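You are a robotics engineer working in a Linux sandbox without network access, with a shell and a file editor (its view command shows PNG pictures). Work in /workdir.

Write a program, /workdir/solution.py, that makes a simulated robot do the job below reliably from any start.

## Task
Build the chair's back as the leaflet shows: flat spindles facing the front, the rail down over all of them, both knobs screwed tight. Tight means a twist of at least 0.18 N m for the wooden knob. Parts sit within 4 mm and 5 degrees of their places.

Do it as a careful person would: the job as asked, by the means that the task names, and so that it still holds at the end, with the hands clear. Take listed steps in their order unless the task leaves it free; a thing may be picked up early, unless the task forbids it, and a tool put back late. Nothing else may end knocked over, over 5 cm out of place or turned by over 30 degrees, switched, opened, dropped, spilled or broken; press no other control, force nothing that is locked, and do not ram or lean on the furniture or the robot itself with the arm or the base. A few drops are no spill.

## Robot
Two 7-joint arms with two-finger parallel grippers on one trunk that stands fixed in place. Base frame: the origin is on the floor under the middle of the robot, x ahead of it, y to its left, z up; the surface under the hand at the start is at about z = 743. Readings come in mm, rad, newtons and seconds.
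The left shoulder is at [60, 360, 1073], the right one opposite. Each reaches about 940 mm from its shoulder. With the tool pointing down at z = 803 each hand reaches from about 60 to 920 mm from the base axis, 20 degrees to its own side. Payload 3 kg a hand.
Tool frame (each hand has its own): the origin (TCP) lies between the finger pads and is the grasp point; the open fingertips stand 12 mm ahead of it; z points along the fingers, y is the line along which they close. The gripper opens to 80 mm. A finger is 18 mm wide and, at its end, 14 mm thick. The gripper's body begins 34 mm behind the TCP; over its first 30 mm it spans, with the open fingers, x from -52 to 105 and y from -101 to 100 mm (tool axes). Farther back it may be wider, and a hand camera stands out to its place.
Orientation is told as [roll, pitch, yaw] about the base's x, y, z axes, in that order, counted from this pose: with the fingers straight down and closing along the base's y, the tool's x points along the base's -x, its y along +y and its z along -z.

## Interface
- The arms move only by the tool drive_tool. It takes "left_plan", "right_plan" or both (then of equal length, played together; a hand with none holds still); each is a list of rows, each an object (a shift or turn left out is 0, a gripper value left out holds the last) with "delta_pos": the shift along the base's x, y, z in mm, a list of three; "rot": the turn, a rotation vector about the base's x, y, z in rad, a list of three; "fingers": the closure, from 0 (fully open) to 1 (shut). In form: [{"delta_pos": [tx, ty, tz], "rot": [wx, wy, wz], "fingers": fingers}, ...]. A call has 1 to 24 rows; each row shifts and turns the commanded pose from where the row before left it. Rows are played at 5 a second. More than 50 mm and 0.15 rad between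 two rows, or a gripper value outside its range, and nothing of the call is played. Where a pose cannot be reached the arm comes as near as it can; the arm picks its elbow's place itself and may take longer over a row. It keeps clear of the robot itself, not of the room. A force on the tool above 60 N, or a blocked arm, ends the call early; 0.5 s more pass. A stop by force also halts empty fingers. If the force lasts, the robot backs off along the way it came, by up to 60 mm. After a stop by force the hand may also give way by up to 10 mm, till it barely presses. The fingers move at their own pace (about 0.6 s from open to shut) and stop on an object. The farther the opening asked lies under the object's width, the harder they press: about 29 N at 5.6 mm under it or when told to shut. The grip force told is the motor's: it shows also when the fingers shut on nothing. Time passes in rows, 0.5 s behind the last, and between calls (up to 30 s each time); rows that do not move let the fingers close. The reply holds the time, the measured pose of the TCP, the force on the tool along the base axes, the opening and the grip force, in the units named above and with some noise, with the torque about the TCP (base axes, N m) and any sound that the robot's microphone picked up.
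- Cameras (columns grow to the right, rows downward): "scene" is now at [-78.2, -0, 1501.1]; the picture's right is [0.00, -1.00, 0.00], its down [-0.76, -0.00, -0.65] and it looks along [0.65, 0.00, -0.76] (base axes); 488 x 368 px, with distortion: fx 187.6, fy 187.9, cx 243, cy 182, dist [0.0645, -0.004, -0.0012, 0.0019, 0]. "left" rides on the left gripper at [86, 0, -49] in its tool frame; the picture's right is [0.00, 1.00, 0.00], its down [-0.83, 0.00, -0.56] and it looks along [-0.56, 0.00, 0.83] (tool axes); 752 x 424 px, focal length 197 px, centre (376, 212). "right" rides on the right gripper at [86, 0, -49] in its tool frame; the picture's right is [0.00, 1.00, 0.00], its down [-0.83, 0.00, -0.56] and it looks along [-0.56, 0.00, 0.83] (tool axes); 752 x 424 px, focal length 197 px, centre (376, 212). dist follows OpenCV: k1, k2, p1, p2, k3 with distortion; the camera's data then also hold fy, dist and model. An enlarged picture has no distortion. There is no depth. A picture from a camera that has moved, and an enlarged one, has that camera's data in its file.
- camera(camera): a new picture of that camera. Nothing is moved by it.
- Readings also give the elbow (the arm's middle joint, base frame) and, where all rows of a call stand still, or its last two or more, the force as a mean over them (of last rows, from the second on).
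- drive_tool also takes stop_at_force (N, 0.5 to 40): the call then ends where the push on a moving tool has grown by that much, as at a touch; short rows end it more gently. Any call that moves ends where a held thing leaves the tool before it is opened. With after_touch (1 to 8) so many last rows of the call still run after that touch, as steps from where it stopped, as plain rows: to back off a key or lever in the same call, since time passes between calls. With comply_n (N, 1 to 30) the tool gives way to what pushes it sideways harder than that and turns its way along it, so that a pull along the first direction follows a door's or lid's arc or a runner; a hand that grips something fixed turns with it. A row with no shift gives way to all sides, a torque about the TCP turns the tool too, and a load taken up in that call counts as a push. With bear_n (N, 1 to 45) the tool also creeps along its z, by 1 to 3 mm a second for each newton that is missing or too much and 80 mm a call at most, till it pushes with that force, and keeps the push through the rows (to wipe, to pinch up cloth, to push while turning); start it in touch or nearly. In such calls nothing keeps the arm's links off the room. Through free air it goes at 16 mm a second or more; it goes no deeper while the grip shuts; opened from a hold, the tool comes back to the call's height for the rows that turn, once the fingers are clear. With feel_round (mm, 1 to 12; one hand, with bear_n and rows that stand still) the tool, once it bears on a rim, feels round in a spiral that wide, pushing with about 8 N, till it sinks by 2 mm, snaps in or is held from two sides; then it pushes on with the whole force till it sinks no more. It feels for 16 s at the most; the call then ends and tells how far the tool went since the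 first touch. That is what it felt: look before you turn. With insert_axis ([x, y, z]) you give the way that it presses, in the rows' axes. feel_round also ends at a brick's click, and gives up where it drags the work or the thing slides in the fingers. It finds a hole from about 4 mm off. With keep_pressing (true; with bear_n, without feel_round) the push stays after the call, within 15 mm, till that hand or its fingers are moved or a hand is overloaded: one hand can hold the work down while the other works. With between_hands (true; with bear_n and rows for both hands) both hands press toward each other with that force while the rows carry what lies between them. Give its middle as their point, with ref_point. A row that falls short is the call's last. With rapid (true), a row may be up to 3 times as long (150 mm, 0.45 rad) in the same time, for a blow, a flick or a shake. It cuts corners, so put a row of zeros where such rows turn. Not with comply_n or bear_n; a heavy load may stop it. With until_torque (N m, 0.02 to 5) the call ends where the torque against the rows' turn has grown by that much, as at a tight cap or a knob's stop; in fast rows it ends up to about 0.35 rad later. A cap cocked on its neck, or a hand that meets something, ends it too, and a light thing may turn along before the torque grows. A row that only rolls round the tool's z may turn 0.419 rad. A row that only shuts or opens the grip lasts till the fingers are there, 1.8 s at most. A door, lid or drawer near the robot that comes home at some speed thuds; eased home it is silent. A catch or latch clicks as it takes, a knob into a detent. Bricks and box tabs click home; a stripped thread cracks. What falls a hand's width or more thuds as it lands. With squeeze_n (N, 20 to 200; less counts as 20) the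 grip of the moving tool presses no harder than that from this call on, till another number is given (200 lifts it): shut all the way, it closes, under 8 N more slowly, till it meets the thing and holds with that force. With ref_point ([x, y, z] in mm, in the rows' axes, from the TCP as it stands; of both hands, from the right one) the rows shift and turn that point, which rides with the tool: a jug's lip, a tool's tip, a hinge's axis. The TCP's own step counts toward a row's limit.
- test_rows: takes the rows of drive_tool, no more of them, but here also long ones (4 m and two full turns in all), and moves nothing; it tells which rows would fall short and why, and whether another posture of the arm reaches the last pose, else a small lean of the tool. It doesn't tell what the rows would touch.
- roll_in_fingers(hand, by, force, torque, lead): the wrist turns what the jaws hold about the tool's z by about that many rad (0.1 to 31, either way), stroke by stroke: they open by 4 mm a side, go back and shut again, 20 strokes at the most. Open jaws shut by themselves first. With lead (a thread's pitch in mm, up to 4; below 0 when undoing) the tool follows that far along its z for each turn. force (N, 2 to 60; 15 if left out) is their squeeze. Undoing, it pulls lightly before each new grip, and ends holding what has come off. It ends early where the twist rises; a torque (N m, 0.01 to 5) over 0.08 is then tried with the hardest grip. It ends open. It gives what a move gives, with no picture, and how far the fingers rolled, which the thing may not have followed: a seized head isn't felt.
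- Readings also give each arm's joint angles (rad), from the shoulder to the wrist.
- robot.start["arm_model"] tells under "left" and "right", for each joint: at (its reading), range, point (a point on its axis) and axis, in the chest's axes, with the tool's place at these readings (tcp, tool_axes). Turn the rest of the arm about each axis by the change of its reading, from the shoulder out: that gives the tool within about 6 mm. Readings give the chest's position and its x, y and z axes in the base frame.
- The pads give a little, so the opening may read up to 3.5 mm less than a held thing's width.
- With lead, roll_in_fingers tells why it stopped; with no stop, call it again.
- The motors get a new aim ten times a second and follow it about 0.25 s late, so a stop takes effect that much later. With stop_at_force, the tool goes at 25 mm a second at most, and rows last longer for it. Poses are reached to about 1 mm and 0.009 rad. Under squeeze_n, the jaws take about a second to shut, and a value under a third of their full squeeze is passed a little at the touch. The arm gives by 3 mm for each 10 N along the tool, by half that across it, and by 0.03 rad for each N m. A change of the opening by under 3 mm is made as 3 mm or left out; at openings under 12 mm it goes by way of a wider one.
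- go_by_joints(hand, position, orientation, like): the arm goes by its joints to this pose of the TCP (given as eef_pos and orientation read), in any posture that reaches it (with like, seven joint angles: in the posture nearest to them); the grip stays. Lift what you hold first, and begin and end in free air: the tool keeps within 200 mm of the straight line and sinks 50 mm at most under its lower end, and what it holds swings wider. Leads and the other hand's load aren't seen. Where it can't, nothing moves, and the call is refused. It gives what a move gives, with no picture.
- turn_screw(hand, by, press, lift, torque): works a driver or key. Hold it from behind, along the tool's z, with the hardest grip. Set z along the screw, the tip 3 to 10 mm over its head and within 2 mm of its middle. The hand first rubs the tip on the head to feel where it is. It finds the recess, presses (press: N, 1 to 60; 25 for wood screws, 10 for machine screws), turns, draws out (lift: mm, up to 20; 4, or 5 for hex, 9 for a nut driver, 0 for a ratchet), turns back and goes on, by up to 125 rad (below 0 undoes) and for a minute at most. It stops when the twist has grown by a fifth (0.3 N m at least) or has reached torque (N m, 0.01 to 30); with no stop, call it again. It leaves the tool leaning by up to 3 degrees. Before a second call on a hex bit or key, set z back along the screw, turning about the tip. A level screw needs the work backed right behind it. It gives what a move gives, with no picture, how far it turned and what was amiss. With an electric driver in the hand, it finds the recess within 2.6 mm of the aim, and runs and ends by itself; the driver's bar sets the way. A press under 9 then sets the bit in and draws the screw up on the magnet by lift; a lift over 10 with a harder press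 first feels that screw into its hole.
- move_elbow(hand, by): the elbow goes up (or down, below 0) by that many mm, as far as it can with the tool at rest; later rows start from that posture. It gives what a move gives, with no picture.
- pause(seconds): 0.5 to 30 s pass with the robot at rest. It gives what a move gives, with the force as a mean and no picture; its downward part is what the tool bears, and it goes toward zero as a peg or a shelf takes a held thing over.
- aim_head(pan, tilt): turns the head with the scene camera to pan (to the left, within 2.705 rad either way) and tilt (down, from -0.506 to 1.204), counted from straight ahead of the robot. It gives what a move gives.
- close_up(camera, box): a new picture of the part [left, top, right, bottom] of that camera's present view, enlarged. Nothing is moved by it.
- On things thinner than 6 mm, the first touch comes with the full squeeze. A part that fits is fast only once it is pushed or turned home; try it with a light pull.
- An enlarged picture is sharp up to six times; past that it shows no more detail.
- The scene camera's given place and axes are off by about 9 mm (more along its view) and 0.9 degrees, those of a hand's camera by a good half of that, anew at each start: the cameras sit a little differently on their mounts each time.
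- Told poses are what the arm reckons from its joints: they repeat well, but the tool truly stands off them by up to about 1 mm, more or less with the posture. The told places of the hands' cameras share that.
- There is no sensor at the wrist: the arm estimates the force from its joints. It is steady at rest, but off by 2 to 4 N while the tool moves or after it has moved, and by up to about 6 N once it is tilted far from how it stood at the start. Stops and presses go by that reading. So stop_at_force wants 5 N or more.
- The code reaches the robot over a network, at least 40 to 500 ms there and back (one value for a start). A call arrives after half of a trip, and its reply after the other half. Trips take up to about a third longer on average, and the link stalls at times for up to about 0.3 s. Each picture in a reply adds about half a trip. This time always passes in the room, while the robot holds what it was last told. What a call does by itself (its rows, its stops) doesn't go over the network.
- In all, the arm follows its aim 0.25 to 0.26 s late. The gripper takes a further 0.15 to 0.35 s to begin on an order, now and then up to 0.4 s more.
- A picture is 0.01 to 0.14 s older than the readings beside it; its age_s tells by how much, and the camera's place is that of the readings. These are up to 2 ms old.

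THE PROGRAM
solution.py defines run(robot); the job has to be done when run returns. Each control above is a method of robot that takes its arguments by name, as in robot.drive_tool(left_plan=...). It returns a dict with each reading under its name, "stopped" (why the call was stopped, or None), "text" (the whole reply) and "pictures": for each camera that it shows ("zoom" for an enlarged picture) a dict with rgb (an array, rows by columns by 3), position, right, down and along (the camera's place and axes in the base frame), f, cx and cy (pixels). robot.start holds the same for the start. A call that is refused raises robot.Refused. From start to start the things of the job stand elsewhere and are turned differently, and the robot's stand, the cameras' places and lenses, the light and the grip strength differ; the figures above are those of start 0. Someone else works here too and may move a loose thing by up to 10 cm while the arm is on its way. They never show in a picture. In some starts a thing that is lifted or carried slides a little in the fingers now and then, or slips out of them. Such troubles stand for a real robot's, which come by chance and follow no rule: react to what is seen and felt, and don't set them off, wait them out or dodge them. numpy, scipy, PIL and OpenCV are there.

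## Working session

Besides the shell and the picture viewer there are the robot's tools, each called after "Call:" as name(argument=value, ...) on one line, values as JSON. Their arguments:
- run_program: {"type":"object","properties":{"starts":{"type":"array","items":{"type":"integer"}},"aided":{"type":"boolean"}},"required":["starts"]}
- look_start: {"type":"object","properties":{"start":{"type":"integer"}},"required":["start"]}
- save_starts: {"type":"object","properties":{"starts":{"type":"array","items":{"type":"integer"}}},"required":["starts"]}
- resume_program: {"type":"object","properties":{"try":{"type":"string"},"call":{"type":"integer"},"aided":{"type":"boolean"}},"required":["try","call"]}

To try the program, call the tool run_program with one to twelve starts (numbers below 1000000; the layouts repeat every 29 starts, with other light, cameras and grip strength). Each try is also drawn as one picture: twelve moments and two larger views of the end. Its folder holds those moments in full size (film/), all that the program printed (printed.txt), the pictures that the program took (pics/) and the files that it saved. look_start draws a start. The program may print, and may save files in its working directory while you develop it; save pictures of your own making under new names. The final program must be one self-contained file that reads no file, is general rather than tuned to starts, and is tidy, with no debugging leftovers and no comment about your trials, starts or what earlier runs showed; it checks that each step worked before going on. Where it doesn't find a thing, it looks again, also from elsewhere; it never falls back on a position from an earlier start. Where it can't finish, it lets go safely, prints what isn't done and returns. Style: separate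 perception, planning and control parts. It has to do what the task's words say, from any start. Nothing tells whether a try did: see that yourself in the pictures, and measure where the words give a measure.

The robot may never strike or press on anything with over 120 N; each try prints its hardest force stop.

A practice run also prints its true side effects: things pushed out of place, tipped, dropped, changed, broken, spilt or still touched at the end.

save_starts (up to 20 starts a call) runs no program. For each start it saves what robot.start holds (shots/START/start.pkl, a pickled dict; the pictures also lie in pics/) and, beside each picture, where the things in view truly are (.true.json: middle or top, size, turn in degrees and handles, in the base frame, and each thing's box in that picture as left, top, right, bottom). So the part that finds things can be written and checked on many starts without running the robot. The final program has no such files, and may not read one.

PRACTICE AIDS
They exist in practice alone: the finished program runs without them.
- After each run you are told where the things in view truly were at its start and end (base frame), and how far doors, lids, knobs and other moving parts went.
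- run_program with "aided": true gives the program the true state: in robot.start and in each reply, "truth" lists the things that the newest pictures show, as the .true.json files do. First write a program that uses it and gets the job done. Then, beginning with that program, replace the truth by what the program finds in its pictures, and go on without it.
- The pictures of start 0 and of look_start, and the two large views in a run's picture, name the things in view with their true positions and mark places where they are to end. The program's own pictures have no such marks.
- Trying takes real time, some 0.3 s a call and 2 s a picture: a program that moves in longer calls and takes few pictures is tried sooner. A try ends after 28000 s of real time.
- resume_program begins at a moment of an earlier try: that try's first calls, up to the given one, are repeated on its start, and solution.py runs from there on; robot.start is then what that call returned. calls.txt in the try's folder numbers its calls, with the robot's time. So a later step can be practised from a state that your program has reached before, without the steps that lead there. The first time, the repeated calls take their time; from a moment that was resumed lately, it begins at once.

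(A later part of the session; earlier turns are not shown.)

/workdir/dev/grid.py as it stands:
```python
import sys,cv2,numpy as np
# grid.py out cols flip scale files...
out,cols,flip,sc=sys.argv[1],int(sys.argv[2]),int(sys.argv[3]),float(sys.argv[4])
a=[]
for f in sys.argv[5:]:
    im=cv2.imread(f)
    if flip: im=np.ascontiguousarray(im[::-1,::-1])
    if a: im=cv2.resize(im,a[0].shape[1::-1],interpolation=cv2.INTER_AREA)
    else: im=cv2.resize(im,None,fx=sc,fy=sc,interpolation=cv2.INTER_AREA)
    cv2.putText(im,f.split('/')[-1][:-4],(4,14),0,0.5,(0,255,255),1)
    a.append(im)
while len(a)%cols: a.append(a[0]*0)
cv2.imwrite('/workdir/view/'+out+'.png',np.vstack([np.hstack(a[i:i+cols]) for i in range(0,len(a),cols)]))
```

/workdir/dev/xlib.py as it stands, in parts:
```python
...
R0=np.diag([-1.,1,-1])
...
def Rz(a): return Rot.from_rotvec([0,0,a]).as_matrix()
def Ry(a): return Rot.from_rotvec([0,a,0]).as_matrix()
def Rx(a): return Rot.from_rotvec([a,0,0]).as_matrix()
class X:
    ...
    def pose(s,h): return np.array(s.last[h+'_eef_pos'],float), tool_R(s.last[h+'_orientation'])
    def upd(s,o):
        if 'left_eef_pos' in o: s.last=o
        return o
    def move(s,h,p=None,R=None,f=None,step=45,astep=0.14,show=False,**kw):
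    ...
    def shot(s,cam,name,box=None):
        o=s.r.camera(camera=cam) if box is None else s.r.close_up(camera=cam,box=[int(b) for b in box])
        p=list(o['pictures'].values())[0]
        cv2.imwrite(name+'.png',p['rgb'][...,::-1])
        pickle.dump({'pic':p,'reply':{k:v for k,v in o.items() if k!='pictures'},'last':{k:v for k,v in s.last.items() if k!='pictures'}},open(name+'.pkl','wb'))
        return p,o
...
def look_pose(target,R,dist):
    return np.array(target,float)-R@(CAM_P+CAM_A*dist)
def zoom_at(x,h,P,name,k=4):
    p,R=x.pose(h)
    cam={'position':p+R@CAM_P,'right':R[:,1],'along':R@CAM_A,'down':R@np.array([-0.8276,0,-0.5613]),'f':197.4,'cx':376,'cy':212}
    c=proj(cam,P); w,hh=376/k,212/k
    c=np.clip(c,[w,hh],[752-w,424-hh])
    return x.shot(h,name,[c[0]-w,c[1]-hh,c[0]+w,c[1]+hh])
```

```bash
cd /workdir && cat > dev/e3.py <<'E'
def run(robot):
    x=X(robot)
    x.move('right',[500,-400,1150],R0)
    T=np.array([488,140,773.])
    views=[(0,0.3,380),(-0.8,0.3,380),(-1.57,0.6,400),(-1.57,0.1,400),(-1.57,-0.3,420),(-2.3,0.4,400),(-1.0,0.4,500),(0.8,0.3,400),(1.57,0.5,380),(1.57,0.1,400)]
    for i,(a,b,d) in enumerate(views):
        R=Rz(a)@Ry(b)@R0
        p=look_pose(T,R,d)
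        if i==5: x.move('left',x.pose('left')[0]+[0,0,100])
        x.move('left',p,R); zoom_at(x,'left',T,f'cal{i}',3.0 if abs(abs(a)-1.57)<.1 else 2.2)
    # near views of the holes and side views of posts
    R=Rz(1.57+0.087)@Ry(0.2)@R0
    x.move('left',look_pose(T,R,190),R); zoom_at(x,'left',T,'cal10',2.0); zoom_at(x,'left',T+[0,20,0],'hole',6)
    x.move('left',[500,50,1120],R)
    R=Rz(0)@Ry(-0.9)@R0
    x.move('left',[540,135,1120],R0)
    x.move('left',[560,135,1120],R)
    x.move('left',[600,135,1030],R)
    x.shot('left','pfull')
    zoom_at(x,'left',[670,125,950],'post1',6);zoom_at(x,'left',[670,125,870],'post2',2);
    x.move('left',[560,135,1120],R)
E
cat dev/xlib.py dev/e3.py > solution.py
```

```text
(no output)
```

Call:
run_program(starts=[0])

```text
start 0: the program ran to its end; ended at 36 s after 33 calls; force stops 0; side effects: none; picture: runs/005_start0/film.png
truly, at the start (base frame, mm): chair seat middle [500.0, -1.0, 860.0], turned 5.0 degrees; round spindle middle [462.0, -317.0, 847.0], turned -77.0 degrees; flat spindle middle [649.0, -274.0, 847.0], turned -101.0 degrees; round spindle middle [509.0, -306.0, 847.0], turned -77.0 degrees; flat spindle middle [696.0, -264.0, 847.0], turned -77.0 degrees; round spindle middle [555.0, -296.0, 847.0], turned -77.0 degrees; flat spindle middle [743.0, -253.0, 847.0], turned -53.0 degrees; round spindle middle [602.0, -285.0, 847.0], turned -77.0 degrees; top rail middle [503.0, 271.0, 761.0], turned 2.0 degrees; wooden knob middle [389.0, 404.0, 757.0], turned 12.0 degrees; wooden knob middle [613.0, 407.0, 757.0], turned -67.0 degrees; spindle block middle [602.0, -285.0, 760.0], turned 13.0 degrees; leaflet middle [844.0, 435.0, 876.0], turned -90.0 degrees
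truly, at the end (base frame, mm): chair seat middle [500.0, -1.0, 860.0], turned 5.0 degrees; round spindle middle [462.0, -317.0, 847.0], turned -77.0 degrees; flat spindle middle [649.0, -274.0, 847.0], turned -101.0 degrees; round spindle middle [509.0, -306.0, 847.0], turned -77.0 degrees; flat spindle middle [696.0, -264.0, 847.0], turned -77.0 degrees; round spindle middle [555.0, -296.0, 847.0], turned -77.0 degrees; flat spindle middle [743.0, -253.0, 847.0], turned -53.0 degrees; round spindle middle [602.0, -285.0, 847.0], turned -77.0 degrees; top rail middle [503.0, 271.0, 761.0], turned 2.0 degrees; wooden knob middle [389.0, 404.0, 757.0], turned 12.0 degrees; wooden knob middle [613.0, 407.0, 757.0], turned -67.0 degrees; spindle block middle [602.0, -285.0, 760.0], turned 13.0 degrees
right move err [ 0.1 -0.6 -0.8] [ 0.004 -0.002  0.002] F [-2.2, 0.0, 0.8] open 80.0 t 1.6 pics []
left move err [-0.4  0.1  0.3] [-0.    -0.005 -0.003] F [0.7, -0.4, -0.9] open 80.0 t 3.2 pics []
left move err [ 0.5 -0.4  1.3] [0.0029 0.0028 0.004 ] F [-0.2, 0.6, 1.9] open 80.0 t 5.2 pics []
left move err [-0.2 -0.3 -0.5] [ 0.      0.0041 -0.0052] F [1.6, -0.2, 0.4] open 80.0 t 7.1 pics []
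left move err [-0.1  0.2  0.8] [-0.002 -0.     0.005] F [0.8, -1.6, -0.3] open 80.0 t 8.6 pics []
left move err [-0.5 -0.3 -0.1] [-0.     -0.0067 -0.0039] F [-0.6, 0.1, -0.4] open 80.0 t 9.9 pics []
left move err [0.8 0.4 0.2] [0.007  0.0048 0.0035] F [-1.2, -1.0, -0.4] open 80.0 t 11.2 pics []
left move err [ 0.3 -0.9 -0.9] [-0.002   0.0067  0.0045] F [1.0, 0.6, 0.5] open 80.0 t 13.4 pics []
left move err [-0.2  0.7  0.3] [ 0.0027 -0.0005 -0.0008] F [2.0, 0.4, -0.4] open 80.0 t 16.1 pics []
left move err [-0.5 -0.2  0.7] [ 0.0027  0.0027 -0.0002] F [-0.7, 1.0, -0.3] open 80.0 t 19.4 pics []
left move err [-0.  -0.1  0.2] [-0.001  -0.0018 -0.    ] F [-2.2, -1.3, 0.9] open 80.0 t 21.3 pics []
left move err [-0.3 -1.  -0.4] [0.002  0.002  0.0008] F [-1.4, -0.7, 0.2] open 80.0 t 24.2 pics []
left move err [ 0.3  0.6 -0.1] [-0.0058 -0.0025 -0.0056] F [-2.4, -0.6, -1.6] open 80.0 t 25.9 pics []
left move err [0.4 0.5 0.6] [ 0.0078  0.0026 -0.0014] F [-1.1, 0.6, -1.4] open 80.0 t 28.0 pics []
left move err [-0.3 -1.5  0.6] [ 0.004  0.009 -0.002] F [-1.3, -0.3, -0.6] open 80.0 t 30.9 pics []
left move err [0.8 0.8 0.1] [-0.0074 -0.006  -0.0004] F [0.9, -3.2, 2.0] open 80.0 t 32.9 pics []
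left move err [-0.6 -0.4  0. ] [ 0.0019  0.004  -0.0037] F [0.8, -2.7, 0.6] open 80.0 t 34.1 pics []
left move err [ 0.9  0.3 -0.6] [ 0.    -0.002  0.002] F [1.7, -1.6, 2.8] open 80.0 t 35.7 pics []
```

```bash
cd /workdir/runs/005_start0; python3 ../../dev/grid.py a 3 1 0.8 cal0.png cal1.png cal4.png cal5.png cal8.png cal10.png hole.png post1.png post2.png
```

```text
(no output)
```

View /workdir/view/a.png

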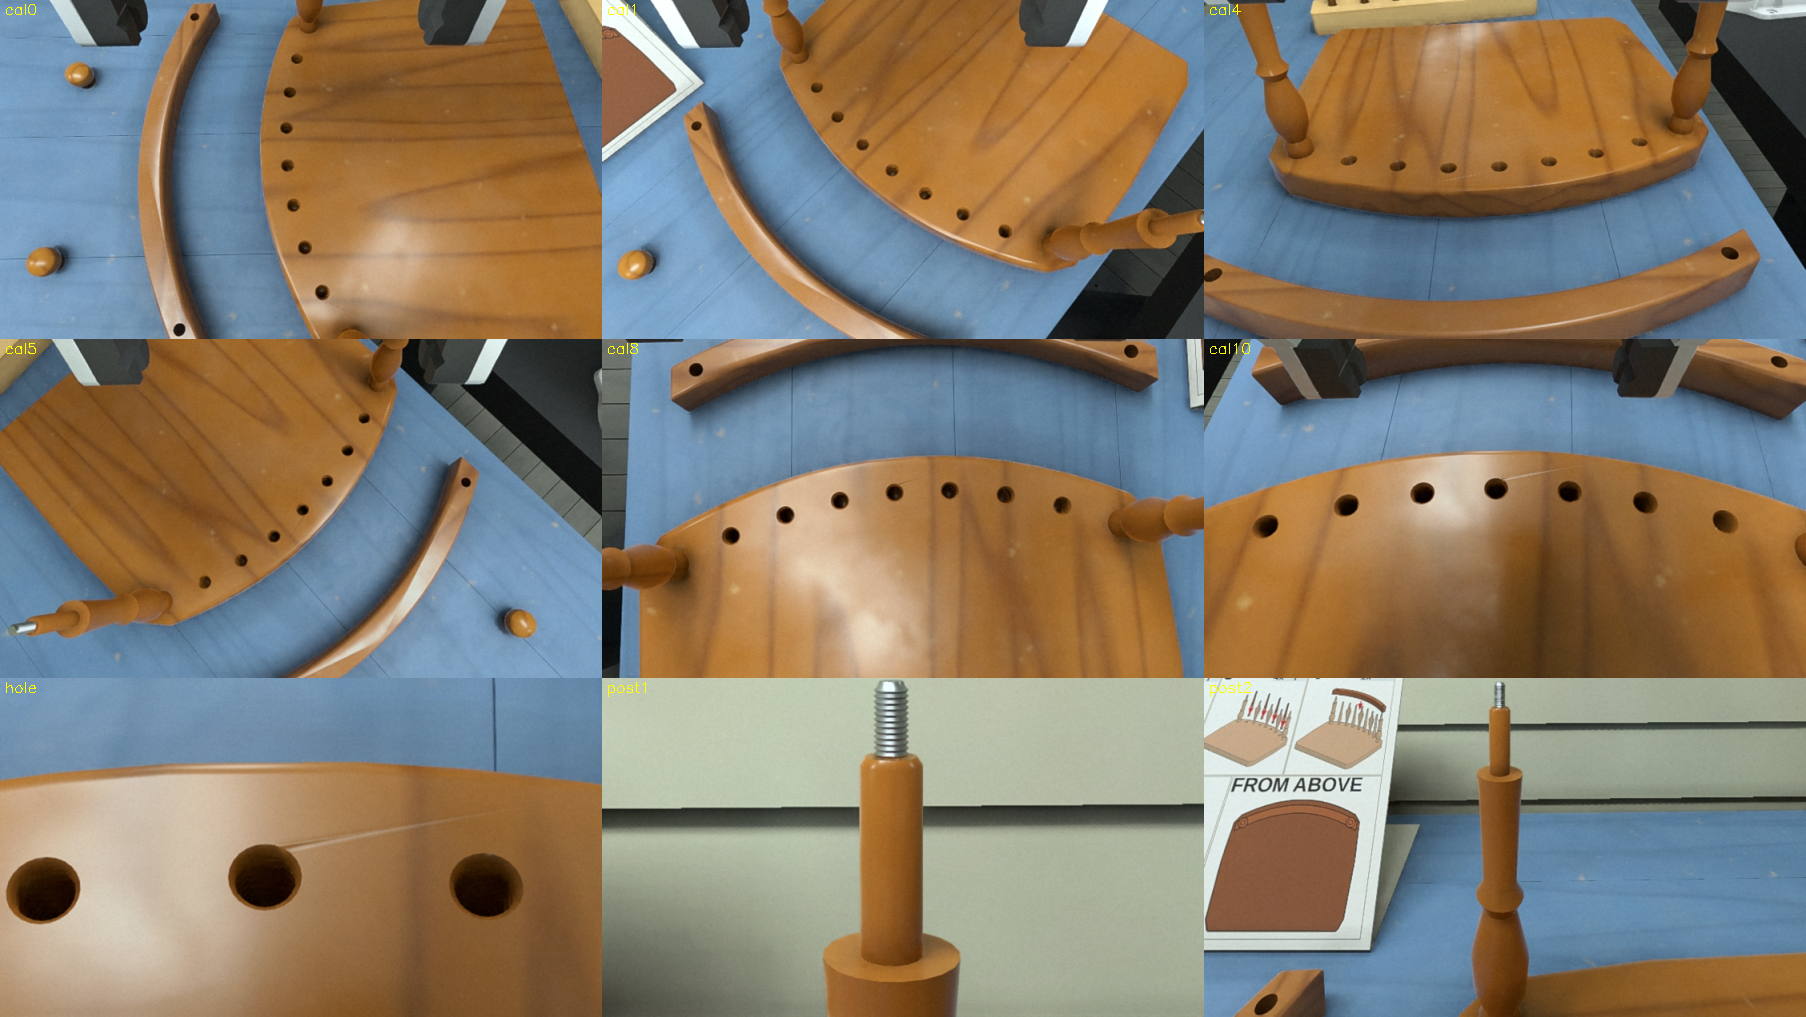

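```bash
cd /workdir && cat > dev/vis.py <<'E'
import sys; sys.path.insert(0,'/workdir/dev')
from xlib import *
from scipy.optimize import least_squares
from scipy import ndimage as ndi
np.set_printoptions(suppress=True,precision=2,linewidth=200)
class V:
    def __init__(s,p,corr=np.zeros(7)):
        if isinstance(p,str):
            d=pickle.load(open(p,'rb')); p=d['pic']; s.last=d.get('last')
        s.p=p; s.rgb=p['rgb']; s.set(corr)
    def set(s,c):
        p=s.p; R=Rot.from_matrix(np.stack([p['right'],p['down'],p['along']],1)).as_matrix()
        s.o=p['position']+R@c[:3]; s.R=R@Rot.from_rotvec(c[3:6]).as_matrix(); s.k=1+(c[6] if len(c)>6 else 0); s.f=p['f']*s.k; s.c=np.array([p['cx'],p['cy']])
        return s
    def proj(s,P):
        q=(np.asarray(P,float)-s.o)@s.R
        return s.c+s.f*q[...,:2]/q[...,2:]
    def ray(s,uv):
        q=(np.asarray(uv,float)-s.c)/s.f
        return np.concatenate([q,np.ones_like(q[...,:1])],-1)@s.R.T
    def plane(s,uv,z):
        d=s.ray(uv); return s.o+d*((z-s.o[2])/d[...,2:])
    def sample(s,P,img=None):
        uv=s.proj(P).astype(np.float32)
        return cv2.remap(s.rgb if img is None else img,uv[...,0],uv[...,1],cv2.INTER_CUBIC,borderMode=cv2.BORDER_REPLICATE)
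    def rect(s,o,ex,ey,xs,ys,img=None):
        X,Y=np.meshgrid(xs,ys)
        return s.sample(np.asarray(o,float)+X[...,None]*np.asarray(ex,float)+Y[...,None]*np.asarray(ey,float),img)
def find_hole(v,P,r,search):
    g=np.log(v.rgb[...,0].astype(np.float32)+v.rgb[...,1]+20)
    st=0.25; a=np.arange(-search-r-2,search+r+2.01,st)
    im=cv2.GaussianBlur(v.rect(P,[1,0,0],[0,1,0],a,a,g),(0,0),1.2)
    gy,gx=np.gradient(im); m=np.hypot(gx,gy)+0.015; gx/=m; gy/=m
    k=np.arange(-r-2,r+2.01,st); X,Y=np.meshgrid(k,k); d=np.hypot(X,Y)+1e-6; w=np.exp(-(d-r)**2/(2*.35**2)); w/=w.sum()
    sc=cv2.matchTemplate(gx,(w*X/d).astype(np.float32),cv2.TM_CCORR)+cv2.matchTemplate(gy,(w*Y/d).astype(np.float32),cv2.TM_CCORR)
    j,i=np.unravel_index(sc.argmax(),sc.shape)
    c=np.array(P,float)+[a[i]-k[0],a[j]-k[0],0]
    th=np.linspace(0,2*np.pi,48,endpoint=False); u=np.stack([np.cos(th),np.sin(th),0*th],1)
    lin=v.rgb[...,0].astype(np.float32)+v.rgb[...,1]
    for it in range(2):
        rs=np.arange(r-1.5,r+1.51,0.05)
        pr=v.sample(c+u[:,None]*rs[None,:,None],lin)
        dg=ndi.gaussian_filter1d(pr,4,axis=1,order=1)*np.exp(-(rs-r)**2/(2*1.0**2))
        e=rs[dg.argmax(1)]
        q=least_squares(lambda x:u[:,:2]@x[:2]+x[2]-e,[0,0,r],loss='cauchy',f_scale=0.12).x
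        c[:2]+=q[:2]
    return c,q[2],sc.max()
E
cat > dev/c2.py <<'E'
from vis import *
vs=[V(f'/workdir/runs/005_start0/cal{i}.pkl') for i in range(11)]+[V(f'/workdir/runs/004_start0/{n}.pkl') for n in ('seat_a','seat_b','hole_a')]+[V('/workdir/runs/005_start0/hole.pkl')]
v=vs[11]
uv=np.array([[151,220],[226,233],[299,239],[371,236],[443,225],[514,206],[584,179]]); uv=[751,423]-uv
H=v.plane(uv,773); corr=np.zeros(7)
for search in (12,3):
    obs=[]
    for k,v in enumerate(vs):
        v.set(corr); o=[]
        for i,P in enumerate(H):
            q=v.proj(P)
            if not(15<q[0]<737 and 15<q[1]<409): continue
            c,r,s=find_hole(v,P,7.0,search); o.append((r,s))
            if s>0.4: obs.append((k,i,v.proj(c)))
        if search==3: print(k,np.array(o).T.round(2).tolist())
    for usef in (1,0):
        def res(x):
            c=x[:7].copy(); c[6]*=usef
            for v in vs: v.set(c)
            Hh=np.c_[x[8:].reshape(7,2),np.full(7,x[7])]
            return np.concatenate([(vs[k].proj(Hh[i])-u)/vs[k].f*np.linalg.norm(Hh[i]-vs[k].o) for k,i,u in obs])
        s=least_squares(res,np.r_[corr,H[0,2],H[:,:2].ravel()],loss='soft_l1',f_scale=0.2,x_scale='jac')
        print('usef',usef,s.x[:3],np.degrees(s.x[3:6]),s.x[6].round(4),s.x[7],'rms',s.fun.std())
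    corr=s.x[:7].copy(); corr[6]=0; H=np.c_[s.x[8:].reshape(7,2),np.full(7,s.x[7])]
r=s.fun.reshape(-1,2); ks=np.array([o[0] for o in obs])
for k in range(len(vs)): print(k,r[ks==k].mean(0),r[ks==k].std(0))
print(H); ex=H[-1]-H[0]; ex/=np.linalg.norm(ex); ey=np.cross([0,0,1],ex)
print(np.degrees(np.arctan2(ex[1],ex[0])),(H-H[3])@np.stack([ex,ey],1))
pickle.dump((corr,H),open('/workdir/dev/cal0L.pkl','wb'))
E
cd dev && python3 c2.py
```

```text
usef 1 [-4.89 -2.69 -0.63] [0.1  0.02 0.39] 0.0023 777.3178073720898 rms 0.22053642098994639
usef 0 [-4.91 -2.66 -0.35] [0.1  0.02 0.39] -50.9625 777.3867242573717 rms 0.22179643173157654
0 [[6.92, 6.94, 6.91, 6.99, 6.82, 7.0, 7.07], [0.82, 0.86, 0.85, 0.83, 0.81, 0.83, 0.87]]
1 [[6.86, 6.93, 6.91, 6.96, 6.92, 6.93, 6.97], [0.81, 0.82, 0.81, 0.8, 0.8, 0.8, 0.83]]
2 [[7.1, 7.11, 6.71, 7.13, 7.12, 7.08, 6.97], [0.81, 0.84, 0.83, 0.85, 0.88, 0.88, 0.86]]
3 [[7.03, 7.1, 7.04, 6.97, 6.98, 7.0, 6.95], [0.79, 0.82, 0.79, 0.8, 0.79, 0.81, 0.8]]
4 [[7.07, 7.07, 7.1, 7.07, 7.05, 7.05, 7.05], [0.77, 0.8, 0.83, 0.83, 0.8, 0.79, 0.76]]
5 [[6.98, 6.79, 6.91, 6.93, 6.84, 6.86, 6.78], [0.78, 0.8, 0.82, 0.79, 0.82, 0.84, 0.81]]
6 [[6.96, 6.96, 6.76, 6.95, 6.9, 6.88, 6.92], [0.82, 0.8, 0.8, 0.78, 0.82, 0.81, 0.83]]
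7 [[6.94, 6.87, 6.94, 6.74, 6.82, 6.85, 7.0], [0.84, 0.84, 0.87, 0.84, 0.84, 0.87, 0.89]]
8 [[7.11, 6.9, 6.74, 7.12, 7.11, 7.11, 7.05], [0.83, 0.85, 0.84, 0.87, 0.9, 0.9, 0.88]]
9 [[7.01, 7.01, 6.95, 6.95, 6.99, 7.01, 7.01], [0.86, 0.88, 0.88, 0.89, 0.91, 0.92, 0.9]]
10 [[7.07, 7.12, 6.92, 7.1, 7.12, 7.09, 7.07], [0.84, 0.88, 0.88, 0.91, 0.92, 0.88, 0.86]]
11 [[7.13, 7.08, 7.15, 7.16, 7.14, 7.13, 6.9], [0.79, 0.85, 0.83, 0.85, 0.89, 0.87, 0.86]]
12 [[6.85, 6.91, 6.81, 6.67, 6.8, 6.88, 6.8], [0.81, 0.83, 0.83, 0.83, 0.87, 0.86, 0.84]]
13 [[7.26, 7.22, 7.23, 7.22, 7.23], [0.75, 0.77, 0.78, 0.75, 0.73]]
14 [[6.99, 6.99, 7.27], [0.87, 0.91, 0.91]]
usef 1 [-4.88 -2.68 -0.59] [0.1  0.01 0.4 ] 0.0023 777.2836108635671 rms 0.2130411160048533
usef 0 [-4.9  -2.66 -0.3 ] [0.1  0.02 0.4 ] 0.0 777.3505905916812 rms 0.2143793442972522
0 [0.19 0.13] [0.1  0.07]
1 [ 0.16 -0.05] [0.09 0.09]
2 [-0.09  0.12] [0.08 0.2 ]
3 [0.08 0.29] [0.09 0.09]
4 [0.   0.13] [0.11 0.04]
5 [-0.15  0.09] [0.18 0.16]
6 [ 0.14 -0.63] [0.1  0.08]
7 [-0.07 -0.14] [0.12 0.13]
8 [-0.26  0.09] [0.09 0.2 ]
9 [ 0.02 -0.23] [0.03 0.07]
10 [0.14 0.01] [0.13 0.08]
11 [-0.17 -0.08] [0.07 0.08]
12 [0.01 0.19] [0.08 0.14]
13 [-0.02 -0.11] [0.07 0.04]
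14 [-0.21 -0.29] [0.06 0.13]
[[620.15 137.21 777.35]
 [575.41 145.99 777.35]
 [530.92 149.82 777.35]
 [486.91 148.52 777.35]
 [443.39 142.31 777.35]
 [400.23 131.04 777.35]
 [357.41 114.83 777.35]]
-175.13169176024368 [[-131.8    22.58]
 [ -87.96   10.03]
 [ -43.96    2.44]
 [   0.      0.  ]
 [  43.89    2.49]
 [  87.85   10.06]
 [ 131.9    22.58]]
```

```bash
cd /workdir/dev && cat >> vis.py <<'E'
def gridded(v,o,ex,ey,xr,yr,st,g=10,img=None):
    xs=np.arange(xr[0],xr[1],st); ys=np.arange(yr[1],yr[0],-st)
    im=np.ascontiguousarray(v.rect(o,ex,ey,xs,ys,img)[...,::-1]); ov=im.copy()
    for x in range(int(np.ceil(xr[0]/g))*g,int(xr[1]),g):
        i=int(round((x-xr[0])/st)); cv2.line(ov,(i,0),(i,len(ys)),(0,255,0),1)
    for y in range(int(np.ceil(yr[0]/g))*g,int(yr[1]),g):
        j=int(round((yr[1]-y)/st)); cv2.line(ov,(0,j),(len(xs),j),(0,255,0),1)
    im=cv2.addWeighted(im,.7,ov,.3,0)
    for x in range(int(np.ceil(xr[0]/g))*g,int(xr[1]),g): cv2.putText(im,str(x),(int((x-xr[0])/st),10),0,.35,(0,255,255))
    for y in range(int(np.ceil(yr[0]/g))*g,int(yr[1]),g): cv2.putText(im,str(y),(0,int((yr[1]-y)/st)),0,.35,(0,255,255))
    return im
def hcat(ims):
    h=max(i.shape[0] for i in ims)
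    return np.hstack([np.pad(i,((0,h-i.shape[0]),(0,2),(0,0))) for i in ims])
def vcat(ims):
    w=max(i.shape[1] for i in ims)
    return np.vstack([np.pad(i,((0,2),(0,w-i.shape[1]),(0,0))) for i in ims])
def show(im,n='a'): cv2.imwrite(f'/workdir/view/{n}.png',im)
def tri(obs):
    A=np.zeros((3,3)); b=np.zeros(3)
    for v,u in obs:
        d=v.ray(u); d/=np.linalg.norm(d); M=np.eye(3)-np.outer(d,d); A+=M; b+=M@v.o
    return np.linalg.solve(A,b)
def warm(rgb):
    f=rgb.astype(np.float32); return (f[...,0]-f[...,2])/(f[...,0]+f[...,2]+20)
E
cat > c3.py <<'E'
from vis import *
corr,H=pickle.load(open('cal0L.pkl','rb'))
L=lambda r,n:V(f'/workdir/runs/{r}_start0/{n}.pkl',corr)
ex=H[0]-H[-1]; ex/=np.linalg.norm(ex); ey=np.cross([0,0,1],ex); O=H[3]; ez=np.array([0,0,1.])
ra=L('004','rail_a')
hs=ra.plane([751,423]-np.array([[73,196],[660,172]]),779)
out=[]
for P in hs:
    obs=[]
    for v in [ra]+[L('005',f'cal{i}') for i in range(11)]:
        q=v.proj(P)
        if 15<q[0]<737 and 15<q[1]<409:
            c,r,s=find_hole(v,P,6,8)
            if s>.7: obs.append((v,v.proj(c))); print(round(r,2),end=' ')
    out.append(tri(obs)); print(out[-1])
print(np.linalg.norm(out[0]-out[1]))
rx=(out[0]-out[1]); rx[2]=0; rx/=np.linalg.norm(rx); ry=np.cross(ez,rx)
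a=gridded(ra,(out[0]+out[1])/2,rx,ry,(-215,215),(-40,70),0.3)
b=gridded(L('004','seat_b'),O,ex,ey,(-240,240),(-350,50),0.6,20)
P=O+180*ex-42*ey
c=gridded(L('005','post2'),P,[0,1,0],ez,(-25,25),(-5,210),0.3)
d=gridded(L('005','post1'),P,[0,1,0],ez,(-15,15),(135,205),0.1,5)
e=gridded(L('004','knob_b'),[613,407,743.3],[0,1,0],ez,(-20,20),(-10,40),0.15,5)
show(vcat([a,hcat([b,c,d,e])]))
E
python3 c3.py
```

```text
5.78 5.73 5.75 5.74 5.78 5.73 5.71 5.73 [681.16 263.69 777.98]
5.76 5.76 5.75 5.75 5.71 5.65 5.65 5.7 5.7 [325.85 250.42 778.46]
355.5537905721732
```

View /workdir/view/a.png

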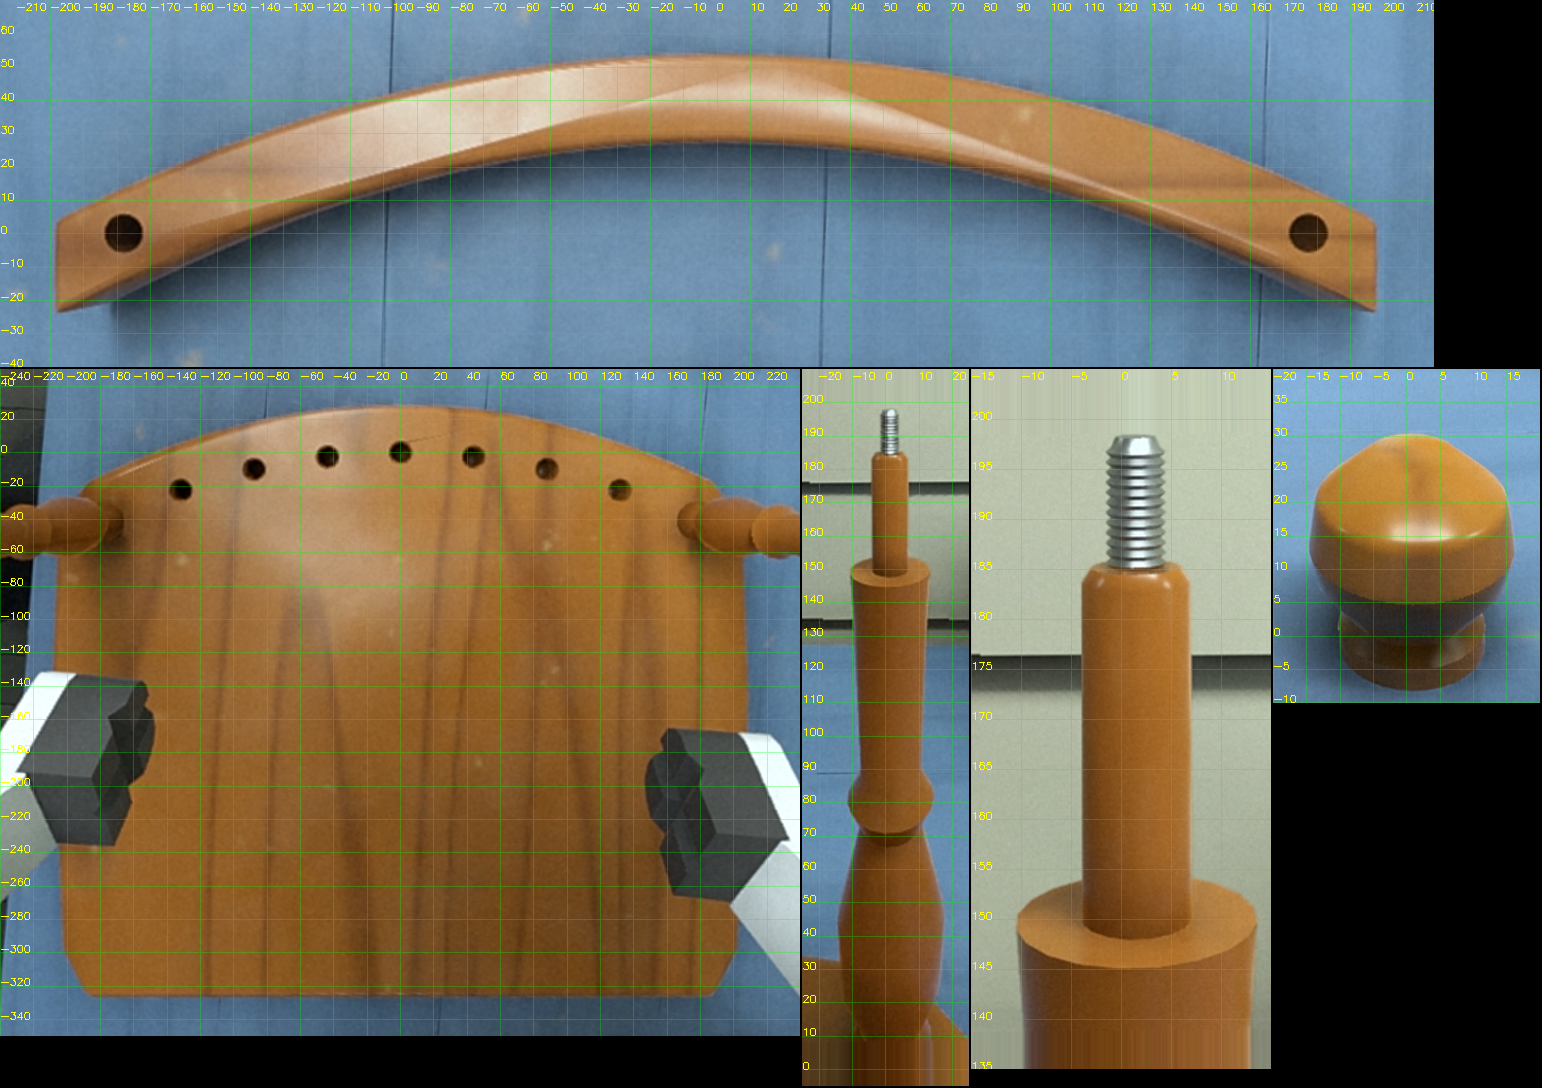

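```bash
cd /workdir && cat > dev/e4.py <<'E'
def run(robot):
    x=X(robot)
    x.move('left',[500,480,1150],R0)
    T=np.array([488,140,773.])
    views=[(0.5,0.3,380),(1.57,0.5,400),(1.57,0.0,400),(2.4,0.4,400),(-0.5,0.4,400),(-1.3,0.6,400)]
    for i,(a,b,d) in enumerate(views):
        R=Rz(a)@Ry(b)@R0
        p=look_pose(T,R,d)
        x.move('right',p,R); zoom_at(x,'right',T,f'cal{i}',3.0 if abs(abs(a)-1.57)<.1 else 2.2)
    # flat spindle
    R=Rz(np.radians(-77+180))@R0
    x.move('right',[600,-100,1100],R0)
    x.move('right',[696,-264,1000],R,f=0.55); x.shot('right','above')
    x.move('right',[696,-264,925],R); x.shot('right','around')
    o=x.upd(robot.drive_tool(right_plan=[{'fingers':1}])); print(o['text'])
    x.shot('right','shut'); zoom_at(x,'right',[696,-264,880],'shutz',2)
    x.move('right',[696,-264,1000],R,step=20); 
    x.move('right',[600,-150,1050],R0); x.shot('right','held')
    R=Rz(-1.57)@Ry(-0.5)@R0
    x.move('left',look_pose([600,-150,1000],R,260),R)
    zoom_at(x,'left',[600,-150,985],'side',2.4); zoom_at(x,'left',[600,-150,1050],'side_top',6); zoom_at(x,'left',[600,-150,900],'side_bot',6); zoom_at(x,'left',[600,-150,1150],'hand',1.4)
    x.move('right',[600,-150,1050],Rz(-1.57)@R0)
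    zoom_at(x,'left',[600,-150,985],'side2',2.4); zoom_at(x,'left',[600,-150,1050],'side2_top',6); zoom_at(x,'left',[600,-150,1150],'hand2',1.4)
    x.move('left',[500,480,1150],R0)
    R=Rz(np.radians(4.87))@R0
    x.move('right',[486.9,148.5,1050],R)
    x.move('right',[486.9,148.5,960],R); zoom_at(x,'right',[486.9,148.5,780],'hover',6)
    for k in range(8):
        o=x.upd(robot.drive_tool(right_plan=[{'delta_pos':[0,0,-2.5]}]*2,stop_at_force=8)); print(o['right_eef_pos'],o['right_wrist_force'],o['right_torque'],o['stopped'])
        if o['stopped']: break
    print(o['text'])
    x.upd(robot.drive_tool(right_plan=[{'fingers':.6}]))
    x.move('right',[486.9,148.5,1050],R)
    p,o=x.shot('right','after'); print(o['truth'])
    x.move('right',[500,-100,1050],R)
    # rail
    R=Rz(np.radians(2.14))@R0
    x.move('left',[502,298,850],R,f=0.3)
    x.move('left',[502,298,762],R)
    o=x.upd(robot.drive_tool(left_plan=[{'fingers':1}])); print(o['text'])
    x.move('left',[502,298,900],R,step=20); x.shot('left','railheld')
    o=robot.pause(seconds=1); print(o['text'])
    x.move('left',[502,298,1200],R)
    x.move('left',[502,298,1200],Rx(-0.8)@R)
    R2=Rz(1.57)@Ry(-1.2)@R0
    x.move('right',[500,100,1100],R2)
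    x.shot('right','under0');zoom_at(x,'right',[502,280,1190],'under',2.6);zoom_at(x,'right',[502,280,1190],'under1',6);zoom_at(x,'right',[650,260,1210],'under2',6)
    x.move('right',[500,-100,1100],R2)
    x.move('left',[502,298,1200],R)
    x.move('left',[502,298,800],R)
    x.move('left',[502,298,762],R,stop_at_force=8)
    o=x.upd(robot.drive_tool(left_plan=[{'fingers':0.3}]))
    x.move('left',[502,298,1000],R)
E
cat dev/xlib.py dev/e4.py > solution.py
```

```text
(no output)
```

Call:
run_program(starts=[0], aided=true)

```text
start 0: the program ran to its end; ended at 89 s after 68 calls; force stops 0; side effects: none; picture: runs/006_start0/film.png
truly, at the start (base frame, mm): chair seat middle [500.0, -1.0, 860.0], turned 5.0 degrees; round spindle middle [462.0, -317.0, 847.0], turned -77.0 degrees; flat spindle middle [649.0, -274.0, 847.0], turned -101.0 degrees; round spindle middle [509.0, -306.0, 847.0], turned -77.0 degrees; flat spindle middle [696.0, -264.0, 847.0], turned -77.0 degrees; round spindle middle [555.0, -296.0, 847.0], turned -77.0 degrees; flat spindle middle [743.0, -253.0, 847.0], turned -53.0 degrees; round spindle middle [602.0, -285.0, 847.0], turned -77.0 degrees; top rail middle [503.0, 271.0, 761.0], turned 2.0 degrees; wooden knob middle [389.0, 404.0, 757.0], turned 12.0 degrees; wooden knob middle [613.0, 407.0, 757.0], turned -67.0 degrees; spindle block middle [602.0, -285.0, 760.0], turned 13.0 degrees; leaflet middle [844.0, 435.0, 876.0], turned -90.0 degrees
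truly, at the end (base frame, mm): chair seat middle [500.0, -1.0, 860.0], turned 5.0 degrees; round spindle middle [462.0, -317.0, 847.0], turned -77.0 degrees; flat spindle middle [649.0, -274.0, 847.0], turned -101.0 degrees; round spindle middle [509.0, -306.0, 847.0], turned -77.0 degrees; flat spindle middle [487.0, 148.0, 848.0], turned -175.0 degrees; round spindle middle [555.0, -296.0, 847.0], turned -77.0 degrees; flat spindle middle [743.0, -253.0, 847.0], turned -53.0 degrees; round spindle middle [602.0, -285.0, 847.0], turned -77.0 degrees; top rail middle [503.0, 271.0, 761.0], turned 2.0 degrees; wooden knob middle [389.0, 404.0, 757.0], turned 12.0 degrees; wooden knob middle [613.0, 407.0, 757.0], turned -67.0 degrees; spindle block middle [602.0, -285.0, 760.0], turned 13.0 degrees; leaflet middle [844.0, 435.0, 876.0], turned -90.0 degrees
26, 2.529, -0.033, 0.202, 0.192]
left_elbow: [261.0, 336.0, 1329.0]
right_eef_pos: [499.6, -99.6, 1049.4]
right_orientation: [0.002, -0.002, 0.078]
right_wrist_force: [-0.7, -1.0, 0.3]
right_mean force: [-0.67, -1.02, 0.21]
right_torque: [0.01, -0.02, -0.09]
right_opening: 32.2
right_finger_force: 0.1
right_joint angles: [0.319, -0.089, 0.211, 2.229, 0.023, 0.995, 0.438]
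right_elbow: [104.2, -327.0, 1395.2]
left joints allow a turn about the tool's z of: [4.712, -2.793]
chest position: [-0.0, 0.0, 1073.1]
chest axes: [[1.0, 0.0, 0.0], [0.0, 1.0, 0.0], [0.0, 0.0, 1.0]]
head pan, tilt: [0.0, 0.864]
left move err [ 0.  -0.1  0.4] [-0.0002  0.004   0.0006] F [-0.3, -1.2, -5.1] open 26.2 t 67.9 pics []
clock: 69.6
left_eef_pos: [502.4, 298.4, 900.7]
left_orientation: [0.0, 0.004, 0.038]
left_wrist_force: [-1.0, -0.7, -4.6]
left_mean force: [-0.87, -0.79, -4.51]
left_torque: [0.17, -0.09, 0.02]
left_opening: 26.2
left_finger_force: 29.2
left_joint angles: [0.091, 0.005, 0.049, 2.573, 0.002, 0.565, 0.175]
left_elbow: [143.0, 348.0, 1389.1]
right_eef_pos: [499.7, -99.5, 1049.4]
right_orientation: [0.002, -0.002, 0.078]
right_wrist_force: [-0.2, -1.1, 0.4]
right_mean force: [-0.18, -1.11, 0.38]
right_torque: [0.15, 0.14, -0.12]
right_opening: 32.2
right_finger_force: 0.0
right_joint angles: [0.319, -0.089, 0.211, 2.229, 0.023, 0.995, 0.438]
right_elbow: [104.2, -327.0, 1395.2]
chest position: [0.1, 0.0, 1073.1]
chest axes: [[1.0, 0.0, -0.0001], [0.0, 1.0, 0.0], [0.0001, 0.0, 1.0]]
head pan, tilt: [0.0, 0.864]
left move err [0.8 0.2 0.3] [0.     0.     0.0016] F [0.3, -0.2, -4.5] open 26.2 t 71.6 pics []
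left move err [0.  0.2 0.2] [-0.0012 -0.0038  0.004 ] F [-1.5, -2.4, -3.7] open 26.2 t 73.3 pics []
right move err [-0.6  0.8  0.7] [-0.0019 -0.0091  0.0017] F [-2.4, -0.3, 0.7] open 32.2 t 76.7 pics []
right move err [ 0.1 -0.2 -0.7] [ 0.0011  0.0076 -0.0004] F [-0.8, 1.2, 0.3] open 32.2 t 78.8 pics []
left move err [-0.2 -0.2 -0.5] [0.0019 0.0021 0.0006] F [-1.5, -1.0, -5.0] open 26.2 t 81.4 pics []
left move err [-0.6 -0.4  0.3] [-0.0049 -0.0022  0.0016] F [-0.6, 0.4, -4.7] open 26.2 t 83.9 pics []
STOP stopped in row 1 (left hand): the force on the tool changed by as much as was asked; the commanded pose now lies on the row's line, as far along as the tool got
left move err [ 0.  -0.5  0.2] [-0.0021  0.0019  0.0017] F [-1.7, -2.2, -5.0] open 26.2 t 86.3 pics []
left move err [-0.1  0.9  0.2] [-0.0019 -0.0021  0.0006] F [-0.6, -1.9, 0.6] open 56.2 t 89.1 pics []
```

```bash
cd /workdir/runs/006_start0; grep -E "^\[[0-9]|_opening: (1|9|8\.)|STOP|stopped" printed.txt | cut -c1-250; python3 ../../dev/grid.py a 3 1 0.8 around.png shut.png held.png side.png side_top.png side_bot.png hand.png hand2.png side2_top.png hover.png under.png under2.png
```

```text
right_opening: 9.2
[486.5, 149.8, 954.3] [-0.9, -1.2, 1.5] [0.12, -0.03, 0.05] None
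[486.5, 149.4, 949.2] [-0.5, -0.7, 2.0] [-0.03, 0.01, 0.16] None
[487.1, 149.2, 944.5] [-1.8, -1.0, 1.8] [0.02, -0.07, 0.09] None
[486.9, 149.1, 939.6] [-0.8, -1.2, 3.0] [-0.06, 0.08, 0.04] None
[486.9, 149.4, 934.5] [-2.0, -1.9, -0.3] [0.12, -0.08, 0.08] None
[486.1, 149.1, 929.1] [-0.6, -1.4, 1.1] [-0.03, -0.01, 0.06] None
[486.4, 149.0, 925.1] [-0.8, -0.7, 2.7] [0.03, -0.06, 0.17] None
[486.7, 149.3, 925.1] [-1.0, -1.0, 1.5] [0.04, -0.02, 0.18] stopped in row 2 (right hand): the force on the tool changed by as much as was asked; the commanded pose now lies on the row's line, as far along as the tool got
right_opening: 9.2
stopped in row 2 (right hand): the force on the tool changed by as much as was asked; the commanded pose now lies on the row's line, as far along as the tool got
STOP stopped in row 1 (left hand): the force on the tool changed by as much as was asked; the commanded pose now lies on the row's line, as far along as the tool got
```

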